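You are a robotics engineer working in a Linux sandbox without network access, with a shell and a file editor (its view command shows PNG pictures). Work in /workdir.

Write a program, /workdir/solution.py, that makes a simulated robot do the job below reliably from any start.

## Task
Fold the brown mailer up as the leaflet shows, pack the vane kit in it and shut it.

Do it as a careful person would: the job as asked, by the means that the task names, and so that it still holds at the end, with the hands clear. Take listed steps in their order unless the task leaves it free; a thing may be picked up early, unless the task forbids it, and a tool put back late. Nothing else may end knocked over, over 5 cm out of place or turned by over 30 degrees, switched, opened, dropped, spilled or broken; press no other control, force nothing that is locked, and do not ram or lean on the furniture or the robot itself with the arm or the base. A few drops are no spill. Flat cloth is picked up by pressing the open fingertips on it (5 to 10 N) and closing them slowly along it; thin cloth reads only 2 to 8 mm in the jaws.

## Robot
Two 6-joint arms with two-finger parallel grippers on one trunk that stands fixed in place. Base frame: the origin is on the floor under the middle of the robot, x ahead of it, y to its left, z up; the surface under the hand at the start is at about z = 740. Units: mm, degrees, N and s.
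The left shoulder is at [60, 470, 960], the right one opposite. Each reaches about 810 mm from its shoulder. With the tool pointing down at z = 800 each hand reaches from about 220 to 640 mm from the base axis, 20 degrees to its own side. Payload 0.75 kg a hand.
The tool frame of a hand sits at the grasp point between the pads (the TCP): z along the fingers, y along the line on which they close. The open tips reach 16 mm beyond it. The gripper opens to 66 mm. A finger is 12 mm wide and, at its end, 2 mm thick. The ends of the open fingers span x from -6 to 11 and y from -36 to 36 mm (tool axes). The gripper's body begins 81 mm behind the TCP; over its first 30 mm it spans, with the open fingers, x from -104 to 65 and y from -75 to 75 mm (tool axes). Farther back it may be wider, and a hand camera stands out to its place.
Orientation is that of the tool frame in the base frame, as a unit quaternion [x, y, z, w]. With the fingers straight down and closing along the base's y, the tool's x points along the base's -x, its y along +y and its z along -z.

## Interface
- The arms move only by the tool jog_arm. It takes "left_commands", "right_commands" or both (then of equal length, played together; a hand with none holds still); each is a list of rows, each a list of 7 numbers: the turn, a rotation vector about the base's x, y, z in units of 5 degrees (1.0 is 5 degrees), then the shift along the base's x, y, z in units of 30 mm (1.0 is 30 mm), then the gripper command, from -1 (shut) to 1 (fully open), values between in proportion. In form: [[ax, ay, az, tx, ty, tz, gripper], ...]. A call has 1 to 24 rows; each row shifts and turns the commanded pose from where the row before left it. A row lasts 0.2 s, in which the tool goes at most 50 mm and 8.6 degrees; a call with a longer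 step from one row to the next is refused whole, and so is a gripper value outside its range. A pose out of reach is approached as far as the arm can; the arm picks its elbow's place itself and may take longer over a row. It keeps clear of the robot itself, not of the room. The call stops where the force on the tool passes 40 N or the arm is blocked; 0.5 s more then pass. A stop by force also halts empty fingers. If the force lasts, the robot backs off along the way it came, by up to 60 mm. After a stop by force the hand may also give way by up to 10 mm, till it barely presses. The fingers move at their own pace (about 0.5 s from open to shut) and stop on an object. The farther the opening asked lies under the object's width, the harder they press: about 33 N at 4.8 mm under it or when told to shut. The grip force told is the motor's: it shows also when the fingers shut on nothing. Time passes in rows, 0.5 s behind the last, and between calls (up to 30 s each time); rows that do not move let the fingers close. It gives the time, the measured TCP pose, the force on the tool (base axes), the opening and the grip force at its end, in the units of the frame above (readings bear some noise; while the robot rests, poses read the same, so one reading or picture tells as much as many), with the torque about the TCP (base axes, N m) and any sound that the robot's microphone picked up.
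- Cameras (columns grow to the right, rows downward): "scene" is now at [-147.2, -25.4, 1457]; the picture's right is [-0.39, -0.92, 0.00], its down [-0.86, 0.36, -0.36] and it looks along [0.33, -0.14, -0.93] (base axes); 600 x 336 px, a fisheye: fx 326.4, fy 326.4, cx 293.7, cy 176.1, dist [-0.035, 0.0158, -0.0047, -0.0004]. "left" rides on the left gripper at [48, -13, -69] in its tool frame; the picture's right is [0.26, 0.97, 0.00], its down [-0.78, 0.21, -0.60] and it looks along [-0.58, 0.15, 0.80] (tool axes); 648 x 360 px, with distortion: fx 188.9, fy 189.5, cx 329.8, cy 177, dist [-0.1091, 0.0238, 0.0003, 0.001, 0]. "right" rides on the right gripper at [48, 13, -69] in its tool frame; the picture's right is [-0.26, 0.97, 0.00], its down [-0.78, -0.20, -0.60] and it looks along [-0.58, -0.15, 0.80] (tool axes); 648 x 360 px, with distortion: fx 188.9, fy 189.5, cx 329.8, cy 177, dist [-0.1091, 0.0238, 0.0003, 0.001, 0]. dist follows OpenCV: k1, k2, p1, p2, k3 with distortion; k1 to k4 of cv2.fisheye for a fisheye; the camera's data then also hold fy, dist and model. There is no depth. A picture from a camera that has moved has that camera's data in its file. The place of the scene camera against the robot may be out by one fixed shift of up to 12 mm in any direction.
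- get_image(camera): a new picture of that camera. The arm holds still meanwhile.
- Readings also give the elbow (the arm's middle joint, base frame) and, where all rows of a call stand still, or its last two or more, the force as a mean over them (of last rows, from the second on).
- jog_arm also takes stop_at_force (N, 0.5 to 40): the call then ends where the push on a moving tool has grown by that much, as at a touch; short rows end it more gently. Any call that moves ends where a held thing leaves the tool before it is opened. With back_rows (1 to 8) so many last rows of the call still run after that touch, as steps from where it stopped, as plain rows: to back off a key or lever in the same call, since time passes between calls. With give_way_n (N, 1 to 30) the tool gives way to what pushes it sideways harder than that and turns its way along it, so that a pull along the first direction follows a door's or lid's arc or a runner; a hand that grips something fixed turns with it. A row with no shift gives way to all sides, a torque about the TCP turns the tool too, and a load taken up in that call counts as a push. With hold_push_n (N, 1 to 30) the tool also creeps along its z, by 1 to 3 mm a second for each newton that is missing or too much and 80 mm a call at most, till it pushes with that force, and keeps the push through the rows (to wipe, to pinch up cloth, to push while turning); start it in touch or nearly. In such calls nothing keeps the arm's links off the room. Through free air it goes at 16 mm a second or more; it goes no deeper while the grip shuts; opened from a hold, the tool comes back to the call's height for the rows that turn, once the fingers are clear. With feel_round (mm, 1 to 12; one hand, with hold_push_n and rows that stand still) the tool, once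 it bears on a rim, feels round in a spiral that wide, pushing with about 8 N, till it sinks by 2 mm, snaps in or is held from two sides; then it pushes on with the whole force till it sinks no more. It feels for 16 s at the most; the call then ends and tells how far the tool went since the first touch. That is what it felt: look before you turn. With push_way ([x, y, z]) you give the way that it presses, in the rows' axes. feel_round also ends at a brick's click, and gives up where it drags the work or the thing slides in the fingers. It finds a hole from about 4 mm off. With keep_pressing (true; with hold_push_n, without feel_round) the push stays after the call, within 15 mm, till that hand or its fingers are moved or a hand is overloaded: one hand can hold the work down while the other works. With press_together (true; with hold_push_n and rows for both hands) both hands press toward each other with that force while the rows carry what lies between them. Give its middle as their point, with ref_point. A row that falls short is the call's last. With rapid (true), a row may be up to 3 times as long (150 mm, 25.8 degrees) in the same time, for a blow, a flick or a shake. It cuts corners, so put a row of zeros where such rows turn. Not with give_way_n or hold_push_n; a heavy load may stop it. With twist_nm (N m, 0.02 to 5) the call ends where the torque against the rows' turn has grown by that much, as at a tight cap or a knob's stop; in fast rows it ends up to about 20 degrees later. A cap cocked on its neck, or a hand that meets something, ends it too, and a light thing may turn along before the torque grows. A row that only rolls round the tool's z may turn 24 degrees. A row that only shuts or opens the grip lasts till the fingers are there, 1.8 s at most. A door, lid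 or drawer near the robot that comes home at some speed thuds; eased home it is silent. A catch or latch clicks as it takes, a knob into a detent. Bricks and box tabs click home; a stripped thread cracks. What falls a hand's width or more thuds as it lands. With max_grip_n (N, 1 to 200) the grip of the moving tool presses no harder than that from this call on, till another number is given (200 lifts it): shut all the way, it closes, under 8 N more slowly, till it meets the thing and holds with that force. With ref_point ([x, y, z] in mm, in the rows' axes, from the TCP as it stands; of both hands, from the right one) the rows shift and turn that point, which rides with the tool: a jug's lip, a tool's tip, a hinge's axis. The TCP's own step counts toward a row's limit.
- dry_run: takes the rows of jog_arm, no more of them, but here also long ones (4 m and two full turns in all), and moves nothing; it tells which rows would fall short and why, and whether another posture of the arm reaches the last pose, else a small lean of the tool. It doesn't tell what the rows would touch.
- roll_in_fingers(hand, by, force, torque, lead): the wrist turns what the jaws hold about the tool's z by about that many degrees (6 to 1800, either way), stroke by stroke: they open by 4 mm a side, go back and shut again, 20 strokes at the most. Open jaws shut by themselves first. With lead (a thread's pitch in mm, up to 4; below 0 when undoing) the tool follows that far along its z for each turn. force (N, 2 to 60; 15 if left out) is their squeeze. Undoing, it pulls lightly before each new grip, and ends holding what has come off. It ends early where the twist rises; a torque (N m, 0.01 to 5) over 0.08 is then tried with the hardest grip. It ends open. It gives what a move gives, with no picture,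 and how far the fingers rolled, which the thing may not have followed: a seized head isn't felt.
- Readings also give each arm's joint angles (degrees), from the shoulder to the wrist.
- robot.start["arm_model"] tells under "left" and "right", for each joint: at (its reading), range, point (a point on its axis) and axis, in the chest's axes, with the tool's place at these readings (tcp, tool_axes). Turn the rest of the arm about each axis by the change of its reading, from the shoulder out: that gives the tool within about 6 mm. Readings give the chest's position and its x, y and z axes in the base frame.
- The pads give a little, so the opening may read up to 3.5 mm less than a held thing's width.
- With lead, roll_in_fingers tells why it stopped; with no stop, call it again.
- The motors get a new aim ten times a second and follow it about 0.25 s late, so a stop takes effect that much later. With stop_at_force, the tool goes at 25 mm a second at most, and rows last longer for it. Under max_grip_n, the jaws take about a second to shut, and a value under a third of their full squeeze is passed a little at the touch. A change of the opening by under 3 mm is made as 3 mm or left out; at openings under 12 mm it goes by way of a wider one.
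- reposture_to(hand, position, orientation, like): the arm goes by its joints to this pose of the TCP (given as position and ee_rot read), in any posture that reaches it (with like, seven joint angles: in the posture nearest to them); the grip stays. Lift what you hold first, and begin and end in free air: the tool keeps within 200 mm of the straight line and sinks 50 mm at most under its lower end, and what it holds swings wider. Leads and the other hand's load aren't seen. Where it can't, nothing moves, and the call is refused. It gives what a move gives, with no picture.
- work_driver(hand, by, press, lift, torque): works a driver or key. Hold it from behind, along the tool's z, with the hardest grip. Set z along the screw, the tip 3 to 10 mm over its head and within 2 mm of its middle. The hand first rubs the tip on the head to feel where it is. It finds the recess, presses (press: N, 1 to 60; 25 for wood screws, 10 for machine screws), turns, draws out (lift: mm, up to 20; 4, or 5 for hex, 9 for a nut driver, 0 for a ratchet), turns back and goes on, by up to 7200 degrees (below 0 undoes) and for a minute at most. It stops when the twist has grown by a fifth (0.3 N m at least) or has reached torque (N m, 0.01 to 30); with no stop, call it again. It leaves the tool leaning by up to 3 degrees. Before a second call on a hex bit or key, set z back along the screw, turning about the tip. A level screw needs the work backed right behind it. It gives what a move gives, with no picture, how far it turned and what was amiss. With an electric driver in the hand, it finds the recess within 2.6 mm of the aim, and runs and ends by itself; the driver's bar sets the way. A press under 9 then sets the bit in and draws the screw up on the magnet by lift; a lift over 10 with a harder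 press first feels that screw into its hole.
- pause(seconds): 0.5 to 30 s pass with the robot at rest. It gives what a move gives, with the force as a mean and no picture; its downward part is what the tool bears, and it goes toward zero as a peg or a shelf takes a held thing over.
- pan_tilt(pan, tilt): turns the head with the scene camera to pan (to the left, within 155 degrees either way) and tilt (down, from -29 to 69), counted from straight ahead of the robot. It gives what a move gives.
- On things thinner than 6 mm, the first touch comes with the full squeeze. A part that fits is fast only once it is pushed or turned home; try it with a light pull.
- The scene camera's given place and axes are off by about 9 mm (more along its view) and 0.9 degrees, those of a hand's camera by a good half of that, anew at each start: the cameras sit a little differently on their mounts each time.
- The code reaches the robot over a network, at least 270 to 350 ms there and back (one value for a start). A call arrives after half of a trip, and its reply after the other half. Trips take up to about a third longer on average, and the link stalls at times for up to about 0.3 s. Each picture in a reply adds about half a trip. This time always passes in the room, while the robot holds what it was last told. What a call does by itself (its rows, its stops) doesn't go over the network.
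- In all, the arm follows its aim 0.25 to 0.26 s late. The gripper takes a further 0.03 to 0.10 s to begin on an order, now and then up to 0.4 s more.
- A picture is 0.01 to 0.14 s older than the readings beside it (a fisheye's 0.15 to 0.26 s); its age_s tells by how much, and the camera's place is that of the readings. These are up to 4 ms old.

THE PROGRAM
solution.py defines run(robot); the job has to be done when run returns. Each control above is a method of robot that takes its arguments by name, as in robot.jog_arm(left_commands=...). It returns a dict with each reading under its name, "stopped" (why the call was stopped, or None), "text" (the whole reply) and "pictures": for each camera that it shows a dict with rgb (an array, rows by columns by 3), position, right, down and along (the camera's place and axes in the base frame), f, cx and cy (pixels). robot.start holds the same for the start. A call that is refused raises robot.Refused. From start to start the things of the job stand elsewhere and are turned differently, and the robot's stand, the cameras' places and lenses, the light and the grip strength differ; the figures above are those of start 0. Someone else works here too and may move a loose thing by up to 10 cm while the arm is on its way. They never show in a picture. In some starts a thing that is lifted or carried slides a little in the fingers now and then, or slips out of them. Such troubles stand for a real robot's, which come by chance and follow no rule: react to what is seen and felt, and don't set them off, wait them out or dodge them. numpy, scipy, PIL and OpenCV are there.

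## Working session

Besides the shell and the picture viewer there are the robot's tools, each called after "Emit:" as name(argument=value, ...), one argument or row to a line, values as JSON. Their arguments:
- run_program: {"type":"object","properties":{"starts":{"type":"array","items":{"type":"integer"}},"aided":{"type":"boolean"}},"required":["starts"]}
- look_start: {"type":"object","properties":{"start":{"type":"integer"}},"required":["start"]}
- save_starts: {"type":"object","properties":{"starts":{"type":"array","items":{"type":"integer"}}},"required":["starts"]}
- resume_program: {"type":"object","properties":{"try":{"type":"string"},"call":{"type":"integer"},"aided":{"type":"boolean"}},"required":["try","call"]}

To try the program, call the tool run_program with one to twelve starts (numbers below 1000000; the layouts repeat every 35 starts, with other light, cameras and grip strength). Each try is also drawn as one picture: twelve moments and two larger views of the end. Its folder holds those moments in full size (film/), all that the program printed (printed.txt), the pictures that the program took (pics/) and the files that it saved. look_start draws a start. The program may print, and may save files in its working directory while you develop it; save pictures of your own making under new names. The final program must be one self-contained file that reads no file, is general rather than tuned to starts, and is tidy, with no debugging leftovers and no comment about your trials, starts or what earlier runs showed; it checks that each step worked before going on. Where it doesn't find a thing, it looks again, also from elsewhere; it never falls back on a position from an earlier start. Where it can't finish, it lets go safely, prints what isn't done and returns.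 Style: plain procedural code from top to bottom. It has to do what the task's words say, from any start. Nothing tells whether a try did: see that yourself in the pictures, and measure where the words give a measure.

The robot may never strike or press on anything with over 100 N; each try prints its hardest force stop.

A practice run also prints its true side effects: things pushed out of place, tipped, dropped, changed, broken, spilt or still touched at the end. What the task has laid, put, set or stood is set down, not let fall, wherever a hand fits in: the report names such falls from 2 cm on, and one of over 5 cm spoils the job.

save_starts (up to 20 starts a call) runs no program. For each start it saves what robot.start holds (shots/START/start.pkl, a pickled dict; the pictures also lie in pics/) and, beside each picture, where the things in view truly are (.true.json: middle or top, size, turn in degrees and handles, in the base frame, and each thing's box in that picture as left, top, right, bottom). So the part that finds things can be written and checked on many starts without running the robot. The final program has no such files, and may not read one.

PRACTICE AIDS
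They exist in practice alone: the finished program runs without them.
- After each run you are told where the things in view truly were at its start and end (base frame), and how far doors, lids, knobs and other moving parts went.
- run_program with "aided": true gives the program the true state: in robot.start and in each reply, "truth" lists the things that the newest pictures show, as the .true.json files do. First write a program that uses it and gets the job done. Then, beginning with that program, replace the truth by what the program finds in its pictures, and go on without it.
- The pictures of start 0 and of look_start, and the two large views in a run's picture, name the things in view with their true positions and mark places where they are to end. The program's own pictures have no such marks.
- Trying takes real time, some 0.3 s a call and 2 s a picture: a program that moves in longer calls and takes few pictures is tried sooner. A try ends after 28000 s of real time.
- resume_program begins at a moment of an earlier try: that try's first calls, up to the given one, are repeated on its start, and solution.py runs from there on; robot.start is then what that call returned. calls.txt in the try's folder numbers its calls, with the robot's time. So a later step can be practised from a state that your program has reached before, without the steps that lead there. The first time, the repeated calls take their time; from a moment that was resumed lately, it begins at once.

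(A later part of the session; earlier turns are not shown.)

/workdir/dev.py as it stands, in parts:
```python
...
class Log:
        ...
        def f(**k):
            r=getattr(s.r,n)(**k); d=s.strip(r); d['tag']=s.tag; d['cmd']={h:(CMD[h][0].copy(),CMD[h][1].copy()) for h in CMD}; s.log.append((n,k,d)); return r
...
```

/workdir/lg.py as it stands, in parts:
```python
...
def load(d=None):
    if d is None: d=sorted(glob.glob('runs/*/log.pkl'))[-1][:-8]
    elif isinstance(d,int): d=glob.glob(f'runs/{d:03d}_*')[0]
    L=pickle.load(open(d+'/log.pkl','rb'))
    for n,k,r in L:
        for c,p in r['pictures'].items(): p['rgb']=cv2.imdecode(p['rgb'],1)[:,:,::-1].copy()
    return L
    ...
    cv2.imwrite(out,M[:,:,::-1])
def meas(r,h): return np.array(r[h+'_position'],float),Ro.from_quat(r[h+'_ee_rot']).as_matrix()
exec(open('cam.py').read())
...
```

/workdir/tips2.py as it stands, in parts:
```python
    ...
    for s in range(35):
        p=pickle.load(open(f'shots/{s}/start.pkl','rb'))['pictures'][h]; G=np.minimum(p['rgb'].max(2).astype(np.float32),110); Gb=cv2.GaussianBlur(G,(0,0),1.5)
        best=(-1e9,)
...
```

View /workdir/v/m.png

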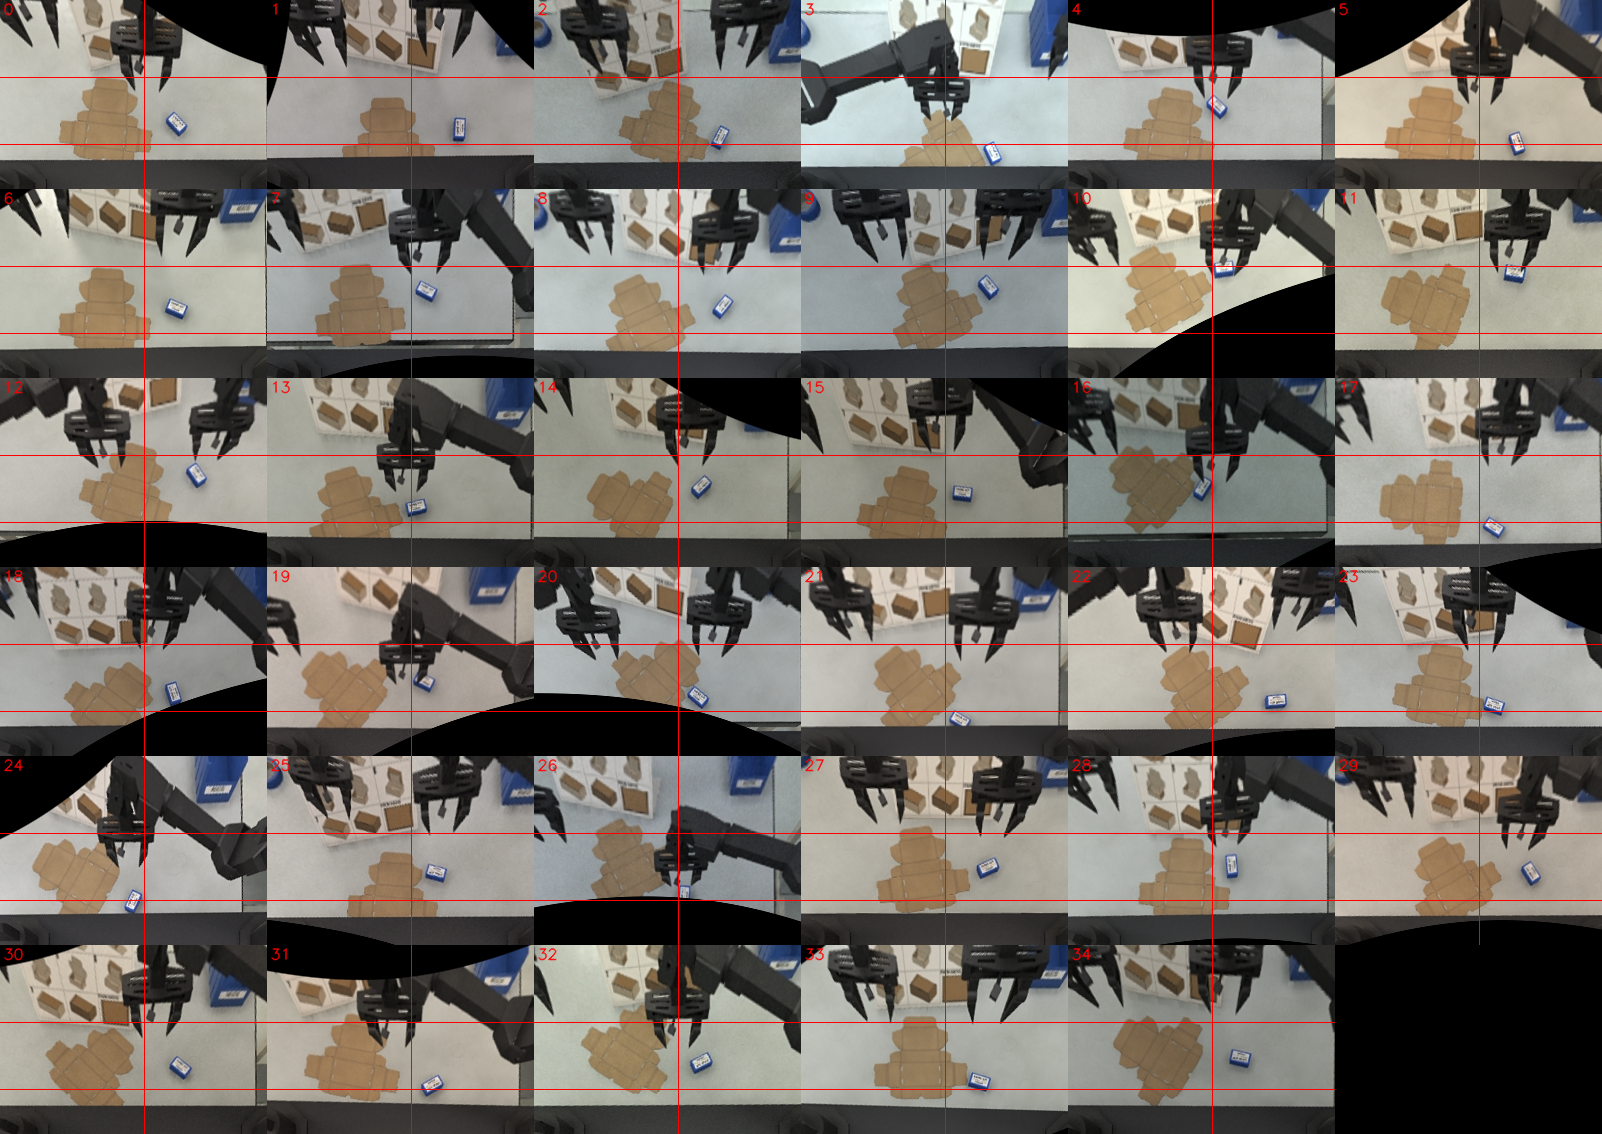

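```bash
cd /workdir; mkdir -p src; cat > src/a_kin.py <<'E'
import numpy as np
import cv2
from scipy.ndimage import map_coordinates
from scipy.spatial.transform import Rotation

# ---------------------------------------------------------------- geometry

TABLE = 740.0
HANDS = ('left', 'right')
SIDE = {'left': 1.0, 'right': -1.0}
OTHER = {'left': 'right', 'right': 'left'}
UPPER_ARM, ELBOW_OFFSET, FOREARM, WRIST_TO_TCP = 300.0, 59.55, 300.0, 199.8
FLANGE = np.array([[0, 0, 1.0], [0, 1, 0], [-1, 0, 0]])
TIP = np.array([3.0, 0.0, 16.0])


def rx(a):
    c, s = np.cos(np.radians(a)), np.sin(np.radians(a))
    return np.array([[1, 0, 0], [0, c, -s], [0, s, c]])


def ry(a):
    c, s = np.cos(np.radians(a)), np.sin(np.radians(a))
    return np.array([[c, 0, s], [0, 1, 0], [-s, 0, c]])


def rz(a):
    c, s = np.cos(np.radians(a)), np.sin(np.radians(a))
    return np.array([[c, -s, 0], [s, c, 0], [0, 0, 1]])


def rotvec(R):
    return Rotation.from_matrix(R).as_rotvec(degrees=True)


def rotmat(v):
    return cv2.Rodrigues(np.radians(np.asarray(v, float)))[0]


def unit(v):
    v = np.asarray(v, float)
    return v / np.linalg.norm(v)


def wrap(a, span=360.0):
    return (a + span / 2) % span - span / 2


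def shoulder(hand):
    return np.array([60.0, 470.0 * SIDE[hand], 960.0])


def forward(hand, q):
    """TCP place and axes for the six joint angles."""
    R = rz(q[0]) @ ry(q[1])
    p = shoulder(hand) + R @ [ELBOW_OFFSET, 0, UPPER_ARM]
    R = R @ ry(q[2] - 90)
    p = p + R @ [FOREARM, 0, 0]
    R = R @ rx(q[3]) @ ry(q[4])
    return p + R @ [WRIST_TO_TCP, 0, 0], R @ rx(q[5]) @ FLANGE


def inverse(hand, p, R):
    """Joint angles for a TCP pose, elbow up and wrist bent down."""
    w = p - WRIST_TO_TCP * R[:, 2] - shoulder(hand)
    flat, far = np.hypot(w[0], w[1]), np.linalg.norm(w)
    upper = np.hypot(UPPER_ARM, ELBOW_OFFSET)
    skew = np.arctan2(ELBOW_OFFSET, UPPER_ARM)
    at_shoulder = np.arccos(np.clip((upper**2 + far**2 - FOREARM**2) / (2 * upper * far), -1, 1))
    at_elbow = np.arccos(np.clip((upper**2 + FOREARM**2 - far**2) / (2 * upper * FOREARM), -1, 1))
    arm = np.degrees([np.arctan2(w[1], w[0]), np.pi / 2 - np.arctan2(w[2], flat) - at_shoulder - skew,
                      np.pi - at_elbow + skew])
    M = (rz(arm[0]) @ ry(arm[1] + arm[2] - 90)).T @ R @ FLANGE.T
    wrist = np.degrees([np.arctan2(M[1, 0], -M[2, 0]), np.arccos(np.clip(M[0, 0], -1, 1)),
                        np.arctan2(M[0, 1], M[0, 2])])
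    return np.r_[arm, wrist]


# ---------------------------------------------------------------- the mailer
# Its own axes: x to the right along the front wall, y toward the lid, z up, origin under the base's middle.

CARD = 2.7


def mailer_panels():
    """name -> (parent, point on the crease, axis of the crease, outline of the flat panel)"""
    def mirrored(half):
        return half + [(-x, y) for x, y in half[::-1]]

    panels = {
        'base': (None, (0, 0), (1, 0), mirrored([(88.3, -52.5), (88.3, 52.5)])),
        'front': ('base', (0, -52.5), (-1, 0),
                  mirrored([(4, -95.5), (9, -100), (11, -105.4), (84.9, -105.4), (84.9, -52.5)])),
        'back': ('base', (0, 52.5), (1, 0), mirrored([(84.9, 52.5), (84.9, 105.4)])),
        'lid': ('back', (0, 105.4), (1, 0), mirrored([(77.1, 105.4), (77.1, 207)])),
        'tuck': ('lid', (0, 207), (1, 0), mirrored([(72, 207), (72, 233), (70.2, 241.3), (64.3, 249.3), (54.3, 253.5)])),
    }
    ear = [(84.9, 55.5), (129.5, 55.5), (132.4, 58.3), (132.4, 88), (107, 102.3), (84.9, 103.3)]
    right = {
        'outer': ('base', 88.3, [(88.3, -54), (141.3, -54), (141.3, 54), (88.3, 54)]),
        'top': ('outer', 141.3, [(141.3, -50), (148.2, -49.8), (148.2, 49.8), (141.3, 50)]),
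        'inner': ('top', 148.2, [(148.2, -49.8), (198.6, -46.6), (198.6, -36.5), (200.3, -35.5), (200.3, -20), (198.6, -19),
                                 (198.6, 19), (200.3, 20), (200.3, 35.5), (198.6, 36.5), (198.6, 46.6), (148.2, 49.8)]),
        'front ear': ('front', 84.9, [(x, -y) for x, y in ear[::-1]]),
        'back ear': ('back', 84.9, ear),
        'wing': ('lid', 77.1, [(77.1, 107.5), (83, 108.8), (95.3, 116.5), (106.6, 128.4), (120.2, 150.3), (120.2, 185.2),
                               (77.1, 200.5)]),
    }
    for side, s in (('left', -1), ('right', 1)):
        for name, (parent, x, outline) in right.items():
            parent = f'{side} {parent}' if parent in right else parent
            panels[f'{side} {name}'] = (parent, (s * x, 0), (0, -s), [(s * u, v) for u, v in outline[::s]])
    return panels


PANELS = mailer_panels()
CREASES = list(PANELS)[1:]


def panel_frames(angles):
    """name -> (R, t) that take a point of the flat blank to its folded place."""
    frames = {'base': (np.eye(3), np.zeros(3))}
    for name, angle in zip(CREASES, angles):
        parent, point, axis, _ = PANELS[name]
        pivot = np.array([*point, CARD / 2])
        turn = rotmat(np.array([*axis, 0.0]) * angle)
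        R, t = frames[parent]
        frames[name] = (R @ turn, R @ (pivot - turn @ pivot) + t)
    return frames


def outline_samples(step=4.0):
    """Points along every panel's rim: panel number, flat place, outward direction, and whether it is clear of corners."""
    rows = []
    for k, (_, _, _, outline) in enumerate(PANELS.values()):
        corners = np.array(outline, float)
        for a, b in zip(corners, np.roll(corners, -1, 0)):
            length = np.linalg.norm(b - a)
            n = int(np.ceil(length / step))
            for i in range(n):
                rows.append([k, *(a + (b - a) * i / n), (b[1] - a[1]) / length, (a[0] - b[0]) / length, i > 0])
    rows = np.array(rows)
    return rows[:, 0].astype(int), rows[:, 1:3], rows[:, 3:5], rows[:, 5] > 0


RIM_PANEL, RIM_PLACE, RIM_OUT, RIM_PLAIN = outline_samples()

E
cat > src/b_see.py <<'E'
# ---------------------------------------------------------------- what is known
# One vector holds every estimate, with one covariance: each arm's joint errors, the scene camera's error,
# the mailer's place and turn, its crease angles, and the passing error of the camera in use.

JOINTS = {'left': slice(0, 6), 'right': slice(6, 12)}
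HEAD, PLACE, ANGLES, JITTER = slice(12, 18), slice(18, 21), slice(21, 37), slice(37, 43)
CAMERA_AXES = np.array([[0.2558, -0.7764, -0.576], [0.9667, 0.2058, 0.1519], [0.0006, -0.5957, 0.8032]])

S = {}


def start_state(robot):
    spread = np.r_[[0.7, 1.0, 1.0, 2.5, 2.5, 2.5] * 2, [6, 6, 9, 0.7, 0.7, 0.7], [20, 20, 5], [0.05] * 16, [1] * 6]
    S.update(x=np.zeros(43), P=np.diag(spread**2), reply=robot.start, mount={}, aim={}, grip={}, drift={}, goal={})
    for hand in HANDS:
        flip = np.diag([1, SIDE[hand], 1])
        S['mount'][hand] = (flip @ [47.5, -13.0, -69.6], flip @ CAMERA_AXES @ np.diag([SIDE[hand], 1, 1]))
        S['aim'][hand] = reading(hand)
        S['goal'][hand] = inverse(hand, *reading(hand))
        S['grip'][hand] = 1.0
        S['drift'][hand] = np.zeros(6)


def reading(hand):
    reply = S['reply']
    return np.array(reply[hand + '_position'], float), Rotation.from_quat(reply[hand + '_ee_rot']).as_matrix()


def true_pose(hand, x=None):
    x = S['x'] if x is None else x
    return forward(hand, inverse(hand, *reading(hand)) + x[JOINTS[hand]])


def mailer_pose(x=None):
    px, py, turn = (S['x'] if x is None else x)[PLACE]
    return np.array([px, py, TABLE]), rz(turn)


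def angle(name):
    return S['x'][ANGLES][CREASES.index(name)]


def forget(index, spread):
    """Cuts estimates loose from the others and gives them a new spread."""
    for i, s in zip(index, np.broadcast_to(spread, len(index))):
        S['P'][i, :] = S['P'][:, i] = 0
        S['P'][i, i] = s * s


def expect(name, value, spread):
    i = ANGLES.start + CREASES.index(name)
    S['x'][i] = value
    forget([i], spread)


def may_have_moved(mm, degrees):
    S['P'][PLACE, PLACE] += np.diag([mm * mm, mm * mm, degrees * degrees])


# ---------------------------------------------------------------- cameras

def project(pic, pts):
    """Pixels of points that are given in the camera's own axes."""
    z = np.maximum(pts[..., 2], 1.0)
    x, y = pts[..., 0] / z, pts[..., 1] / z
    k, r2 = pic['dist'], x * x + y * y
    if pic['model'] == 'fisheye':
        r = np.sqrt(r2) + 1e-9
        t = np.arctan(r)
        s = t * (1 + k[0] * t**2 + k[1] * t**4 + k[2] * t**6 + k[3] * t**8) / r
        u, v = x * s, y * s
    else:
        near = np.minimum(r2, 6.0)
        s = 1 + k[0] * near + k[1] * near**2
        u = x * s + 2 * k[2] * x * y + k[3] * (r2 + 2 * x * x)
        v = y * s + k[2] * (r2 + 2 * y * y) + 2 * k[3] * x * y
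    return np.stack([pic['f'] * u + pic['cx'], pic['fy'] * v + pic['cy']], -1)


def take(robot, camera):
    pic = dict(robot.get_image(camera=camera)['pictures'][camera], name=camera)
    if camera in HANDS:
        pic['joints'] = inverse(camera, *reading(camera))
    rgb = cv2.GaussianBlur(pic['rgb'].astype(np.float32), (0, 0), 0.7)
    red, blue, light = rgb[..., 0], rgb[..., 2], rgb.max(2)
    plain = (light > 0.7 * np.percentile(light, 90)) & (np.abs(red - blue) < 0.25 * light)
    if camera not in S.setdefault('white', {}):
        S['white'][camera] = np.median(rgb[plain], 0)
    rgb = rgb / S['white'][camera]
    pic.update(light=rgb.max(2), brown=rgb[..., 0] - rgb[..., 2], blue=rgb[..., 2] - rgb[..., :2].max(2))
    return pic


def camera_pose(pic, x=None):
    x = S['x'] if x is None else x
    if pic['name'] == 'scene':
        R = np.column_stack([pic['right'], pic['down'], pic['along']]) @ rotmat(x[HEAD][3:])
        p = pic['position'] + R @ x[HEAD][:3]
    else:
        hand = pic['name']
        p, R = forward(hand, pic['joints'] + x[JOINTS[hand]])
        p, R = p + R @ S['mount'][hand][0], R @ S['mount'][hand][1]
    return p + x[JITTER][:3], rotmat(x[JITTER][3:]) @ R


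def pixels(pic, points, x=None):
    p, R = camera_pose(pic, x)
    return project(pic, (points - p) @ R)


def sample(image, uv, outside=0.0):
    return map_coordinates(image, [uv[..., 1], uv[..., 0]], order=1, cval=outside)


def finger_edges():
    """Points on the outline of the open fingertips in the tool's axes, each with the way its edge runs."""
    points, runs = [], []
    for s in (-1, 1):
        a, b = np.array([-1.8, 33 * s, 16]), np.array([8.4, 33.15 * s, 16])
        from_a, from_b = np.array([-0.32, 0.08 * s, -1]), np.array([0.2, 0.43 * s, -1])
        for t in np.arange(2, 26, 1.5):
            points += [a + from_a * t, b + from_b * t]
            runs += [-from_a * s, from_b * s]
        for t in np.arange(0.2, 0.81, 0.075):
            points.append(a + (b - a) * t)
            runs.append(unit(b - a) * s)
    return np.array(points), np.array(runs)


def find_mount(pic):
    """Finds where the camera sits on the hand from the open fingertips in its picture."""
    hand = pic['name']
    place, axes = S['mount'][hand]
    points, runs = finger_edges()

    def seen(shift):
        return project(pic, (points - place - shift[..., None, :]) @ axes)

    run = project(pic, (points + 0.1 * runs - place) @ axes) - seen(np.zeros(3))
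    out = np.c_[run[:, 1], -run[:, 0]] / np.linalg.norm(run, axis=1)[:, None]
    dark = np.minimum(pic['light'], 0.6)
    best = np.zeros(3)
    for step, count, gap, blur in ((1.5, 10, 2.5, 1.5), (0.5, 4, 1.2, 0.7), (0.15, 4, 0.8, 0.4)):
        span = np.arange(-count, count + 1) * step
        shifts = best + np.stack(np.meshgrid(span, span, span), -1).reshape(-1, 3)
        uv, image = seen(shifts), cv2.GaussianBlur(dark if step > 0.2 else pic['light'], (0, 0), blur)
        score = (sample(image, uv + gap * out) - sample(image, uv - gap * out)).mean(1)
        best = shifts[score.argmax()]
    uv = seen(best)
    contrast = sample(dark, uv + 2.5 * out) - sample(dark, uv - 2.5 * out)
    if np.mean(contrast > 0.1) < 0.75:
        return False
    S['mount'][hand] = (place + best, axes)
    return True


# ---------------------------------------------------------------- following the mailer in pictures

def folded(x, panel, flat):
    """Base-frame places of points of the flat blank."""
    frames = panel_frames(x[ANGLES]).values()
    R, t = np.array([f[0] for f in frames]), np.array([f[1] for f in frames])
    origin, axes = mailer_pose(x)
    return (np.einsum('nij,nj->ni', R[panel], flat) + t[panel]) @ axes.T + origin


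def silhouette(pic, x):
    """The mailer's expected outline: the rim points on it, their pixels, the outward directions, and its mask."""
    faces = [np.c_[RIM_PLACE, np.full(len(RIM_PLACE), z)] for z in (0.0, CARD)]
    under, over = [pixels(pic, folded(x, RIM_PANEL, f), x) for f in faces]
    along = pixels(pic, folded(x, RIM_PANEL, faces[1] + np.c_[-RIM_OUT[:, 1], RIM_OUT[:, 0], 0 * RIM_PANEL]), x) - over
    stretch = np.linalg.norm(along, axis=1) + 1e-9
    out = np.c_[along[:, 1], -along[:, 0]] / stretch[:, None]
    mask = np.zeros(pic['light'].shape, np.uint8)
    for k in range(len(PANELS)):
        rims = [np.round(np.clip(uv[RIM_PANEL == k], -3000, 3000) * 8).astype(np.int32) for uv in (under, over)]
        for rim in rims + [(rims[0] + rims[1]) // 2]:
            cv2.fillPoly(mask, [rim], 1, shift=3)
    mask = mask.astype(np.float32)
    found = []
    for way in (out, -out):
        upper = ((over - under) * way).sum(1) > 0
        uv = np.where(upper[:, None], over, under)
        free = sum(sample(mask, uv + d * way, 1.0) for d in (2.0, 3.5, 5.0)) < 0.3
        keep = np.flatnonzero(free & (sample(mask, uv - 2 * way) > 0.7) & RIM_PLAIN & (stretch > 0.12))
        found.append((RIM_PANEL[keep], np.where(upper[:, None], faces[1], faces[0])[keep], uv[keep], way[keep]))
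    return [np.concatenate(part) for part in zip(*found)] + [mask]


def card_edges(pic, uv, out, reach):
    """How far along each outward direction the card gives way to the table, and whether such an edge was found."""
    steps = np.arange(-np.ceil(reach.max()) - 3, np.ceil(reach.max()) + 3.1, 0.5)
    line = uv[:, None] + steps[:, None] * out[:, None]
    brown, light = sample(pic['brown'], line), sample(pic['light'], line)
    fall = brown[:, 4:-8] - brown[:, 8:-4]
    inside, outside = brown[:, :-12], brown[:, 12:]
    good = (inside > 0.22 * light[:, :-12]) & (inside > 0.09) & (outside < 0.17 * light[:, 12:]) & (light[:, 12:] > 0.45)
    steps = steps[6:-6]
    score = fall * good * (np.abs(steps) <= reach[:, None]) * (1 - 0.4 * (steps / reach[:, None])**2)
    rows, best = np.arange(len(uv))[:, None], score.argmax(1)[:, None]
    around = np.clip(best + np.arange(-3, 4), 0, len(steps) - 1)
    weight = np.maximum(fall[rows, around] - 0.4 * fall[rows, best], 0) + 1e-9
    return (weight * steps[around]).sum(1) / weight.sum(1), score.max(1) > 0.03


def track(pic, rounds=9):
    """Brings the estimates into line with the mailer's outline in a picture. Gives the share of it that fits."""
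    S['x'][JITTER] = 0
    forget(range(JITTER.start, JITTER.stop), [0.8] * 3 + [0.2] * 3)
    prior, x = S['x'], S['x'].copy()
    known = np.linalg.inv(S['P'])
    P = S['P']
    active = np.r_[HEAD if pic['name'] == 'scene' else JOINTS[pic['name']], PLACE, ANGLES, JITTER]
    for i in range(rounds):
        panel, flat, uv, out, _ = silhouette(pic, x)
        if len(uv) < 10:
            return 0.0
        J = np.zeros((len(uv), len(x)))
        for j in active:
            nudged = x.copy()
            nudged[j] += 0.02
            J[:, j] = ((pixels(pic, folded(nudged, panel, flat), nudged) - uv) * out).sum(1) / 0.02
        doubt = np.sqrt(np.einsum('ni,ij,nj->n', J, S['P'], J)) * 0.62**i
        miss, found = card_edges(pic, uv, out, np.clip(2.5 + 2.5 * doubt, 2.5, 40))
        step = np.zeros(len(x))
        for _ in range(4):
            weight = found / (1 + ((miss - J @ step) / (0.7 + doubt))**2) / (1.5 + doubt)**2
            P = np.linalg.inv(known + J.T @ (weight[:, None] * J))
            step = P @ (J.T @ (weight * miss) + known @ (prior - x))
        x = x + step
    visible = (sample(pic['light'], uv + 3 * out) > 0.45) & (sample(pic['light'], uv - 3 * out) > 0.3)
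    fits = found & (np.abs(miss) < 1.5)
    share = (fits & visible).sum() / (visible.sum() + 10.0)
    if share > 0.4:
        S.update(x=x, P=P)
    return share


def from_above(pic, height, xs, ys):
    """Pixels of a level grid, for looking at the picture as a map."""
    X, Y = np.meshgrid(xs, ys, indexing='ij')
    return pixels(pic, np.stack([X, Y, np.full_like(X, height)], -1))


def find_blank(pic):
    """Searches the whole table for the flat blank. Gives the share of it that is seen."""
    cell = 5.0
    xs, ys = np.arange(-150, 950, cell), np.arange(-700, 800, cell)
    uv = from_above(pic, TABLE, xs, ys)
    brown, light = sample(pic['brown'], uv), sample(pic['light'], uv)
    vote = (np.where(brown > 0.22 * light, 1, -1) * (light > 0.4)).astype(np.float32)
    best = (-1.0,)
    for turn in np.arange(-180, 180, 3.0):
        shape = np.zeros((121, 121), np.uint8)
        for _, _, _, outline in PANELS.values():
            corners = np.array(outline) @ rz(turn)[:2, :2].T / cell + 60
            cv2.fillPoly(shape, [np.round(corners[:, ::-1] * 8).astype(np.int32)], 1, shift=3)
        template = 2.0 * shape - cv2.dilate(shape, np.ones((7, 7)))
        score = cv2.matchTemplate(vote, template.astype(np.float32), cv2.TM_CCORR) / np.abs(template).sum()
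        i, j = np.unravel_index(score.argmax(), score.shape)
        best = max(best, (score[i, j], xs[i + 60], ys[j + 60], turn))
    S['x'][PLACE] = best[1:]
    forget(range(PLACE.start, PLACE.stop), [15, 15, 3])
    return best[0]

E
cat > t_blank.py <<'E'
import pickle,json,time,types
exec(open('src/a_kin.py').read()); exec(open('src/b_see.py').read())
np.set_printoptions(precision=1,suppress=True,linewidth=170)
for s in range(0,35):
    d=pickle.load(open(f'shots/{s}/start.pkl','rb')); S.clear()
    rb=types.SimpleNamespace(start=d,get_image=lambda camera:d); start_state(rb)
    T=[t for t in json.load(open(f'shots/{s}/pics/000_scene.true.json'))['things'] if t['name']=='brown mailer'][0]; tr=np.r_[T['centre'][:2],T['yaw']]
    t0=time.time(); pic=take(rb,'scene'); a=find_blank(pic); e0=S['x'][PLACE]-tr; b=track(pic); e1=S['x'][PLACE]-tr; o=[]
    for h in HANDS:
        pic=take(rb,h); o+=[find_mount(pic),round(float(track(pic)),2)]
    print(s,round(float(a),2),e0,round(float(b),2),e1,o,S['x'][PLACE]-tr,S['mount']['left'][0]-[47.5,-13,-69.6],round(time.time()-t0,1))
E
python3 t_blank.py
```

```text
0 0.92 [12.  6.  0.] 0.96 [ 1.4 -2.9  0. ] [True, 0.95, True, 0.95] [1.9 0.1 0.2] [ 1.6  4.2 -1.6] 0.9
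1 0.62 [24. 20.  0.] 0.95 [ 8.5 11.2  1.2] [True, 0.94, True, 0.94] [7.3 1.7 1.1] [ 6.8 10.  -4.6] 0.8
2 0.86 [ -4. -16.   2.] 0.97 [  4.7 -11.5   0.7] [True, 0.94, True, 0.94] [ 3.4 -2.2  0.4] [ 1.1 -1.8 -5.6] 0.8
3 0.53 [-18.   8.   1.] 0.93 [-15.6   8.1   0.4] [True, 0.94, True, 0.91] [0.  0.1 0. ] [ 0.   2.8 -4.6] 0.7
4 0.79 [5. 1. 1.] 0.96 [4.9 2.4 0.5] [True, 0.94, True, 0.94] [1.2 2.4 0.4] [-1.1 -0.8 -3.6] 0.8
5 0.83 [  9. -12.  -2.] 0.96 [ 10.6 -13.1  -1.3] [True, 0.94, True, 0.92] [ 7.6 -5.9 -0.7] [-1.1 -3.3  0.9] 0.7
6 0.91 [15.  9.  1.] 0.96 [6.  5.3 1.3] [True, 0.96, True, 0.92] [3.1 1.2 1.4] [-2.4  4.3  0.9] 0.8
7 0.89 [16. -6. -2.] 0.97 [11.7 -5.8 -0.3] [True, 0.95, True, 0.94] [ 4.3 -7.4 -0.4] [-9.5  8.  10.4] 0.8
8 0.84 [ 2. -3. -1.] 0.96 [ 0.3 -5.6 -0.4] [True, 0.94, True, 0.94] [ 2.4 -3.3 -0.3] [-5.4 -1.   4.4] 0.7
9 0.92 [11.  8.  1.] 0.97 [10.9 11.9  0.7] [True, 0.96, True, 0.94] [ 6.3  5.9 -0. ] [0.4 2.2 0.4] 0.6
10 0.91 [21.  5.  1.] 0.97 [18.9  7.1 -0.1] [True, 0.96, True, 0.94] [11.1  0.2  0.4] [-6.4  2.   4.9] 0.6
11 0.9 [16.  0. -1.] 0.97 [-2.2 -5.8 -0.4] [True, 0.95, True, 0.93] [-0.5 -4.6 -0.2] [-1.6 -2.7 -4.1] 0.6
12 0.83 [9. 0. 1.] 0.96 [ 1.  -2.6 -0.3] [True, 0.96, True, 0.91] [ 7.6 -3.2 -0.5] [-3.9 -1.   4.9] 0.6
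13 0.77 [16. 22. -2.] 0.96 [ 6.8  7.5 -0.2] [True, 0.93, True, 0.91] [ 4.9 -2.6  0. ] [-1.4  2.2  8.4] 0.6
14 0.79 [ 5. -3.  0.] 0.96 [12.2 -0.  -0.4] [True, 0.95, True, 0.93] [ 4.  -1.7 -0.2] [-4.5 -5.5  6.4] 0.6
15 0.79 [3. 3. 2.] 0.96 [3.9 3.7 1. ] [True, 0.95, True, 0.94] [3.3 0.5 0.6] [-2.9  1.   5.4] 0.6
16 0.9 [ 0. -3.  2.] 0.96 [0.1 3.4 0.3] [True, 0.96, True, 0.93] [-0.4  1.2  0.4] [ 1.8  2.  -5.6] 0.6
17 0.89 [-14.   8.   0.] 0.96 [-15.8   5.3   0.7] [True, 0.95, True, 0.88] [-5. -4.  0.] [ 4.5 -4.1 -5.1] 0.6
18 0.7 [22. -2.  1.] 0.95 [12.7 -3.1  0.7] [True, 0.94, True, 0.94] [ 8.3 -1.   0.7] [-2.1 -2.3  0.9] 0.6
19 0.84 [ 9. -4. -2.] 0.96 [ 7.1 -4.8 -0.7] [True, 0.95, True, 0.86] [ 3.8  1.2 -0.6] [ 6.6  0.5 -7.6] 0.6
20 0.73 [ 2. -3.  0.] 0.95 [-5.  -5.9 -0. ] [True, 0.95, True, 0.94] [-3.4  2.8 -0.2] [ 4.   2.2 -8.6] 0.6
21 0.88 [18. -8.  0.] 0.96 [12.8 -6.2  0.3] [True, 0.95, True, 0.94] [3.  5.2 0.5] [-4.4 -4.  -1.1] 0.6
22 0.9 [7. 0. 1.] 0.96 [1.9 3.7 0.5] [True, 0.95, True, 0.94] [ 4.1 -4.   0.6] [-1.5  3.3  1.9] 0.6
23 0.91 [7. 4. 1.] 0.96 [5.9 1.3 0.2] [True, 0.93, True, 0.93] [-0.1  3.   0.3] [0.6 2.5 2.9] 0.6
24 0.82 [15. 10.  0.] 0.96 [12.8 10.9  0.8] [True, 0.95, True, 0.91] [ 3.7 -0.4  0.7] [ 2.  -2.7  0.9] 0.6
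25 0.7 [  5. -10.   2.] 0.95 [ 6.3 -7.   0.4] [True, 0.92, True, 0.94] [4.  2.6 0.3] [ 4.5 -0.7  2.4] 0.6
26 0.72 [-32.  12.  -1.] 0.95 [-21.5  15.1  -0.1] [True, 0.96, True, 0.94] [0.9 4.  0.5] [ 7.5  5.3 -2.6] 0.6
27 0.93 [27. -4.  1.] 0.97 [15.  -5.1  0.1] [True, 0.95, True, 0.92] [6.4 0.1 0.3] [-0.5 -1.  -0.1] 0.6
28 0.87 [23. -5.  1.] 0.96 [16.6 -2.9  0.2] [True, 0.94, True, 0.94] [10.2 -8.  -0.1] [-2.4 -2.   0.4] 0.6
29 0.85 [19.  7.  0.] 0.96 [15.2 11.3 -0.1] [True, 0.95, True, 0.92] [ 8.8  4.1 -0.2] [3.5 0.8 2.9] 0.6
30 0.86 [ 5.  6. -1.] 0.96 [2.8 2.8 0.4] [True, 0.95, True, 0.95] [ 1.1 -0.2  0.2] [ 8.1  3.8 -8.6] 0.6
31 0.87 [25. 31. -3.] 0.96 [11.6 11.1 -0.9] [True, 0.94, True, 0.95] [11.2 -4.  -0.7] [ 0.8  2.2 -2.1] 0.6
32 0.88 [14. -4.  0.] 0.96 [ 4.2 -6.6  0.1] [True, 0.96, True, 0.95] [ 2.7 -2.7 -0.1] [ 7.  -4.1 -9.1] 0.6
33 0.94 [ 4. -1. -2.] 0.96 [-2.4 -7.9 -0.9] [True, 0.95, True, 0.95] [-3.3 -4.  -0.1] [-11.7  -1.2   6.9] 0.6
34 0.92 [20. 17.  1.] 0.97 [-0.6  8.8  0.2] [True, 0.96, True, 0.93] [2.1 2.  0.3] [-0.9  4.3 -6.1] 0.6
```

```bash
cd /workdir; cat > src/c_move.py <<'E'
# ---------------------------------------------------------------- moving
# A pose is (place of the fingertips' middle, tool axes), truly, in the base frame. Each joint is sent ahead
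# of its goal by its friction, in the way that it turns.

FRICTION = np.array([0.22, 0.9, 0.5, 0.45, 0.4, 0.5])
SAG = np.array([0.0, 0.16, 0.55, 0.0, -0.1, 0.0])


class Trouble(Exception):
    pass


def axes(heading, tilt=0.0, roll=0.0):
    """Tool axes: the fingers lean by tilt from straight down toward heading; with no roll they close across it."""
    return rz(heading) @ ry(-tilt) @ rz(roll) @ np.diag([-1.0, 1, -1])


def tip_pose(hand):
    p, R = true_pose(hand)
    return p + R @ TIP, R


def goal_pose(hand):
    p, R = forward(hand, S['goal'][hand] + S['x'][JOINTS[hand]])
    return p + R @ TIP, R


def joints_for(hand, pose):
    return inverse(hand, pose[0] - pose[1] @ TIP, pose[1]) - S['x'][JOINTS[hand]]


def between(a, b, t):
    return a[0] + (b[0] - a[0]) * t, rotmat(rotvec(b[1] @ a[1].T) * t) @ a[1]


def go(robot, left=None, right=None, step=25.0, grip=None, rest=0, **options):
    """Takes one hand or both through their poses, in step with each other, by at most step mm a row.
    A pose may bring the gripper's command as a third item."""
    paths = {h: [(*goal_pose(h), S['grip'][h])] + list(p) for h, p in (('left', left), ('right', right)) if p}
    rows = {h: [] for h in paths}
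    aims = {h: [S['aim'][h]] for h in paths}
    for i in range(1, max(len(p) for p in paths.values())):
        legs = {h: (p[min(i, len(p)) - 1], p[min(i, len(p) - 1)]) for h, p in paths.items()}
        count = max(max(np.linalg.norm(b[0] - a[0]) / step, np.linalg.norm(rotvec(b[1] @ a[1].T)) / min(6.5, 0.7 * step))
                    for a, b in legs.values())
        count = max(1, int(np.ceil(count)))
        for h, (a, b) in legs.items():
            was = S['grip'][h]
            wanted = b[2] if len(b) > 2 else was if grip is None else grip
            for k in range(1, count + 1):
                q = joints_for(h, between(a, b, k / count))
                lead = S.setdefault('lead', {}).get(h, np.zeros(6))
                S['lead'][h] = np.clip(lead + (q - S['goal'][h]) / 0.12, -1, 1)
                S['goal'][h] = q
                aims[h].append(forward(h, q + FRICTION * S['lead'][h] - SAG + S['drift'][h]))
                S['grip'][h] = was + (wanted - was) * k / count if len(b) > 2 else wanted
                rows[h].append(S['grip'][h])
    commands = {h: [] for h in paths}
    for i in range(len(next(iter(rows.values())))):
        moves = {h: np.r_[rotvec(aims[h][i + 1][1] @ aims[h][i][1].T) / 5, (aims[h][i + 1][0] - aims[h][i][0]) / 30] for h in paths}
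        parts = max(int(max(np.linalg.norm(m[:3]) / 1.7, np.linalg.norm(m[3:]) / 1.65)) + 1 for m in moves.values())
        for h in paths:
            commands[h] += [[*(moves[h] / parts).tolist(), float(rows[h][i])]] * parts
    for h in paths:
        commands[h] += [[0.0] * 6 + [float(S['grip'][h])]] * rest
        S['aim'][h] = aims[h][-1]
    total = len(next(iter(commands.values())))
    size = int(np.ceil(total / np.ceil(total / 24)))
    for i in range(0, total, size):
        S['reply'] = robot.jog_arm(**{h + '_commands': c[i:i + size] for h, c in commands.items()}, **options)
        if S['reply']['stopped']:
            for h in paths:
                S['aim'][h] = reading(h)
                S['goal'][h] = inverse(h, *reading(h))
                S['lead'][h] = np.zeros(6)
            raise Trouble('a move was stopped: ' + str(S['reply']['stopped']))


def move(robot, hand, poses, **options):
    go(robot, **{hand: poses}, **options)


def at(x, y, z, heading=0.0, tilt=0.0, roll=0.0, grip=None):
    """A pose in the mailer's axes."""
    origin, turn = mailer_pose()
    pose = (origin + turn @ [x, y, z], turn @ axes(heading, tilt, roll))
    return pose if grip is None else (*pose, grip)


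def shifted(pose, by):
    return (pose[0] + by, *pose[1:])

E
cat > src/z_dev.py <<'E'

import pickle, copy, glob
class Log:
    def __init__(s,robot):
        s.r=robot; s.start=robot.start; s.Refused=robot.Refused; s.log=[('start',{},s.strip(robot.start))]; s.tag=''; s.n=0; s.truth={}; s.note(robot.start)
    def note(s,r):
        if 'truth' in r: s.truth={t['name'].replace('brown mailer ',''):t for t in r['truth']}
    def strip(s,r):
        d={k:v for k,v in r.items() if k!='pictures'}
        d['pictures']={c:{k:(v if k!='rgb' else cv2.imencode('.png',v[:,:,::-1])[1]) for k,v in p.items()} for c,p in r.get('pictures',{}).items()}
        return d
    def __getattr__(s,n):
        def f(**k):
            st=copy.deepcopy({a:b for a,b in S.items() if a!='reply'})
            if s.log: s.log[-1][2]['after']=st
            r=getattr(s.r,n)(**k); d=s.strip(r); d['tag']=s.tag; s.n+=1; d['n']=s.n; d['S']=st; s.log.append((n,k,d)); s.note(r); return r
        return f
    def save(s):
        s.log[-1][2]['after']=copy.deepcopy({a:b for a,b in S.items() if a!='reply'})
        pickle.dump(s.log,open('log.pkl','wb'))
np.set_printoptions(precision=1,suppress=True,linewidth=170)
def resume(robot,run,call):
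    L=pickle.load(open(glob.glob(f'/workdir/runs/{run:03d}_*')[0]+'/log.pkl','rb'))
    i=[j for j,e in enumerate(L) if e[2].get('n')==call][0]
    S.update(L[i][2]['after']); S['reply']=[e[2] for e in L[:i+1] if 'left_position' in e[2]][-1]
    robot.log=[e for e in L[:i+1]]; robot.n=call
    for e in robot.log: e[2]['pictures']={}
def local(hand):
    o,R=mailer_pose(); return R.T@(tip_pose(hand)[0]-o)
def say(robot,msg='',names=(),hand=None):
    T=robot.truth; m=T.get('brown mailer')
    s=f'[{robot.n}] {msg} '+' '.join(f"{n}={T[n]['now']:.0f}" for n in names if n in T)
    if m: s+=f" M{m['centre']},{m['yaw']:.0f},{m['tilt']}"
    if hand: s+=f" tip{local(hand)} lag{mailer_pose()[1].T@(tip_pose(hand)[0]-goal_pose(hand)[0])} F{S['reply'][hand+'_ft_force']}"
    print(s)
def run(robot):
    robot=Log(robot)
    try: main(robot)
    finally: robot.save()
E
cat > e2.py <<'E'
def main(robot):
    start_state(robot)
    go(robot,left=[(np.array([330,300,980.]),axes(-30))],right=[(np.array([330,-300,980.]),axes(30))],step=40)
    S['reply']=robot.pan_tilt(pan=0,tilt=50)
    pic=take(robot,'scene'); print(find_blank(pic),track(pic))
    for h in HANDS:
        s=SIDE[h]
        for i,(x,y,z,a,t,r) in enumerate([(-40*s,0,200,90-60*s,0,0),(-40*s,20,120,90-60*s,-10,40*s),(-130*s,0,90,90-90*s,35,120*s)]):
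            move(robot,h,[at(x,y,z,a,t,r)],step=35); pic=take(robot,h)
            if i==0: print(find_mount(pic))
            print(h,round(track(pic),2),S['x'][JOINTS[h]],S['x'][PLACE])
        move(robot,h,[(np.array([330,300*s,950.]),axes(-30*s))],step=40)
    robot.tag='drag'
    move(robot,'left',[at(0,0,60,0),at(0,0,15,0)]); say(robot,'above',hand='left')
    for z in (8,4,0,-4,-8,-12):
        move(robot,'left',[at(0,0,z,0)],step=4); say(robot,z,hand='left')
    S['x'][PLACE]=[360,0,-90]
    move(robot,'left',[at(0,0,-12,0)],step=6); say(robot,'dragged',hand='left')
    may_have_moved(8,4)
    move(robot,'left',[at(0,0,40,0),at(-60,0,100,0)]); pic=take(robot,'left'); print(track(pic),S['x'][PLACE]); say(robot)
    move(robot,'left',[at(-70,10,30,0,30),at(-70,10,8,0,30)])
    move(robot,'left',[at(-70,10,-12,0,30)],step=5); say(robot,'hold',hand='left')
    robot.tag='front'
    def f(y,z,t=-8):
        p,R=at(45,y,z,90,-t,90); return p+R@[0,33,0]*np.sign(R[:,1]@mailer_pose()[1][:,1]),R
    move(robot,'right',[f(-115,60),f(-115,15)]); pic=take(robot,'right'); print(track(pic),S['x'][PLACE]); N=['front','right front ear']
    say(robot,'ready',N,'right')
    for y,z in [(-115,-3),(-105,-3),(-99,-3),(-98,4),(-97,10),(-95,16),(-88,22),(-75,20),(-62,20)]:
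        move(robot,'right',[f(y,z)],step=3); say(robot,(y,z),N,'right')
        if z in (10,22): take(robot,'right')
    take(robot,'right'); take(robot,'left'); take(robot,'scene')
E
cat > mk.sh <<'E'
cat src/a_*.py src/b_*.py src/c_*.py $(ls src/[d-y]_*.py 2>/dev/null) src/z_dev.py $1 > solution.py; python3 -m py_compile solution.py; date
E
sh mk.sh e2.py
```

```text
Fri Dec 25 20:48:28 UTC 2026
```

Emit:
run_program(
  starts=[9],
  aided=true,
)

```text
start 9: the program ran to its end; ended at 75 s after 45 calls; force stops 0; side effects: vk box is still touched; vk box back is still touched; vk box left side is still touched; picture: runs/006_start9/film.png
truly, at the start (base frame, mm): brown mailer middle [349.0, 27.0, 741.0], turned -67.0 degrees; vane kit middle [481.0, -197.0, 753.0], turned -141.0 degrees; brown mailer inside top [352.0, 29.0, 743.0], turned -67.0 degrees; brown mailer right front ear middle [319.0, -102.0, 741.0], turned to -0.0 degrees (shut 90.0, open 0.0); brown mailer left outer wall middle [304.0, 133.0, 741.0], turned to -0.0 degrees (shut 90.0, open 0.0); brown mailer left wall top middle [292.0, 160.0, 741.0], turned to 0.0 degrees (shut 90.0, open 0.0); brown mailer left back ear middle [378.0, 156.0, 741.0], turned to 0.0 degrees (shut 90.0, open 0.0); brown mailer left inner wall middle [281.0, 187.0, 741.0], turned to 0.0 degrees (shut 90.0, open 0.0); brown mailer right wall top middle [405.0, -106.0, 741.0], turned to 0.0 degrees (shut 90.0, open 0.0); brown mailer right inner wall middle [416.0, -133.0, 741.0], turned to 0.0 degrees (shut 90.0, open 0.0); brown mailer right outer wall middle [393.0, -79.0, 741.0], turned to -0.0 degrees (shut 90.0, open 0.0); brown mailer left front ear middle [235.0, 96.0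, 741.0], turned to -0.0 degrees (shut 90.0, open 0.0); brown mailer back wall middle [422.0, 58.0, 741.0], turned to -0.0 degrees (shut 90.0, open 0.0); brown mailer front wall middle [276.0, -4.0, 741.0], turned to 0.0 degrees (shut 90.0, open 0.0); brown mailer left lid wing middle [456.0, 177.0, 741.0], turned to 0.0 degrees (shut 90.0, open 0.0); brown mailer right back ear middle [462.0, -42.0, 741.0], turned to 0.0 degrees (shut 90.0, open 0.0)
truly, at the end (base frame, mm): brown mailer middle [372.0, -15.0, 741.0], turned -70.0 degrees; vane kit middle [489.0, -211.0, 753.0], turned -146.0 degrees; brown mailer inside top [375.0, -14.0, 743.0], turned -70.0 degrees; brown mailer left back ear middle [408.0, 112.0, 742.0], turned to 0.2 degrees (shut 90.0, open 0.0); brown mailer left outer wall middle [333.0, 93.0, 742.0], turned to 0.1 degrees (shut 90.0, open 0.0); brown mailer front wall middle [298.0, -42.0, 742.0], turned to 1.3 degrees (shut 90.0, open 0.0); brown mailer left wall top middle [323.0, 121.0, 742.0], turned to -0.0 degrees (shut 90.0, open 0.0); brown mailer right front ear middle [335.0, -143.0, 742.0], turned to 0.0 degrees (shut 90.0, open 0.0); brown mailer right outer wall middle [411.0, -123.0, 742.0], turned to 0.2 degrees (shut 90.0, open 0.0); brown mailer back wall middle [446.0, 12.0, 741.0], turned to 0.0 degrees (shut 90.0, open 0.0); brown mailer left inner wall middle [313.0, 149.0, 742.0], turned to -0.0 degrees (shut 90.0, open 0.0); brown mailer right wall top middle [421.0, -152.0, 742.0], turned to 0.5 degrees (shut 90.0, open 0.0); brown mailer left front ear middle [262.0, 60.0, 742.0], turned to 0.0 degrees (shut 90.0, open 0.0); brown mailer left lid wing middle [487.0, 128.0, 742.0], turned to 0.1 degrees (shut 90.0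, open 0.0); brown mailer right back ear middle [481.0, -90.0, 742.0], turned to 0.0 degrees (shut 90.0, open 0.0); brown mailer right inner wall middle [431.0, -179.0, 742.0], turned to 0.4 degrees (shut 90.0, open 0.0)
truly, parts that move: brown mailer right front ear turns from 90 (shut) to 0 (open) degrees: -0 at the start, -0 to -0 on the way, 0 at the end; brown mailer left outer wall turns from 90 (shut) to 0 (open) degrees: -0 at the start, -0 to 0.2 on the way, 0.1 at the end; brown mailer left wall top turns from 90 (shut) to 0 (open) degrees: 0 at the start, 0 to 0 on the way, -0 at the end; brown mailer left back ear turns from 90 (shut) to 0 (open) degrees: 0 at the start, 0 to 0.2 on the way, 0.2 at the end; brown mailer left inner wall turns from 90 (shut) to 0 (open) degrees: 0 at the start, 0 to 0 on the way, -0 at the end; brown mailer right wall top turns from 90 (shut) to 0 (open) degrees: 0 at the start, 0 to 0.5 on the way, 0.5 at the end; brown mailer right inner wall turns from 90 (shut) to 0 (open) degrees: 0 at the start, 0 to 0.4 on the way, 0.4 at the end; brown mailer right outer wall turns from 90 (shut) to 0 (open) degrees: -0 at the start, -0 to 0.3 on the way, 0.2 at the end
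 -4.3] [358.7  30.4 -66.7]
left 0.94 [ 0.6 -0.1  0.5 -0.1 -1.8 -4.6] [356.9  29.7 -66.6]
True
right 0.96 [-1.5 -0.2 -0.3  2.9  1.5  0.1] [351.4  26.5 -67.2]
right 0.95 [-1.6 -0.2 -0.3  3.1  1.6  0.1] [351.   26.2 -67.2]
right 0.94 [-1.6 -0.2 -0.3  3.3  1.7  0.5] [349.7  26.5 -67.5]
[18] above  M[349.0, 27.0, 741.0],-67,0 tip[-5.5 -1.2 11.7] lag[-5.5 -1.2 -3.3] F[-1.3, 1.7, 0.7]
[19] 8  M[349.0, 27.0, 741.0],-67,0 tip[-5.  -1.2  5. ] lag[-5.  -1.2 -3. ] F[-1.8, 1.6, 2.8]
[20] 4  M[349.0, 27.0, 741.0],-67,0 tip[-4.5 -1.1  4.8] lag[-4.5 -1.1  0.8] F[-2.4, 4.3, 6.8]
[21] 0  M[350.0, 26.0, 741.0],-67,0 tip[-2.9 -0.7  4.4] lag[-2.9 -0.7  4.4] F[-3.4, 4.7, 10.7]
[22] -4  M[350.0, 25.0, 741.0],-67,0 tip[-1.6 -0.6  4.6] lag[-1.6 -0.6  8.6] F[-4.3, 5.9, 15.0]
[23] -8  M[351.0, 24.0, 741.0],-67,0 tip[-0.7  0.1  4.4] lag[-0.7  0.1 12.4] F[-6.1, 8.7, 18.8]
[24] -12  M[353.0, 21.0, 741.0],-67,0 tip[2.2 0.5 4.4] lag[ 2.2  0.5 16.4] F[-6.3, 6.7, 23.6]
[25] dragged  M[368.0, -9.0, 741.0],-70,0 tip[-1.7  4.7  4.3] lag[-1.7  4.7 16.3] F[-5.9, 11.1, 17.1]
0.26180257510729615 [360.   0. -90.]
[27]   M[365.0, -8.0, 742.0],-70,0
[29] hold  M[369.0, -13.0, 742.0],-71,0 tip[-64.9  17.3   6.3] lag[ 5.1  7.3 18.3] F[-7.8, 7.8, 19.7]
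0.9424083769633508 [370.5 -13.3 -71.4]
[31] ready right front ear=0 M[370.0, -14.0, 741.0],-71,0 tip[  2.2 -98.4  20.5] lag[ 1.8 -0.6  1.3] F[0.8, 1.1, 2.0]
[32] (-115, -3) right front ear=0 M[370.0, -14.0, 741.0],-71,0 tip[ 39.8 -87.8   4.2] lag[-5.2 -5.5  2.6] F[-1.4, 6.5, 3.0]
[33] (-105, -3) right front ear=0 M[370.0, -14.0, 741.0],-71,0 tip[ 43.9 -76.9   3.7] lag[-1.1 -4.6  2.1] F[-3.5, -4.4, 3.4]
[34] (-99, -3) right front ear=0 M[370.0, -14.0, 741.0],-71,0 tip[ 43.2 -72.3   3.5] lag[-1.8 -5.9  1.9] F[-7.2, -6.5, 6.1]
[35] (-98, 4) right front ear=0 M[371.0, -15.0, 742.0],-70,0 tip[ 44.5 -71.2   4. ] lag[-0.5 -5.9 -4.6] F[-2.1, 1.0, -3.4]
[36] (-97, 10) right front ear=0 M[371.0, -15.0, 741.0],-70,0 tip[ 45.8 -68.3  11.5] lag[ 0.8 -4.  -3.1] F[-0.5, 0.3, -2.9]
[38] (-95, 16) right front ear=0 M[371.0, -15.0, 741.0],-70,0 tip[ 46.1 -66.   17.7] lag[ 1.1 -3.6 -2.9] F[-0.7, 0.2, -2.3]
[39] (-88, 22) right front ear=0 M[372.0, -15.0, 741.0],-70,0 tip[ 45.6 -58.7  25.2] lag[ 0.6 -3.4 -1.4] F[-1.2, -0.8, -2.3]
[41] (-75, 20) right front ear=0 M[372.0, -15.0, 741.0],-70,0 tip[ 45.2 -45.   25.6] lag[ 0.2 -2.6  1. ] F[-2.6, -4.5, 1.0]
[42] (-62, 20) right front ear=0 M[372.0, -15.0, 741.0],-70,0 tip[ 46.  -32.3  25.4] lag[ 1.  -3.   0.8] F[-3.0, -3.8, 1.0]
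```

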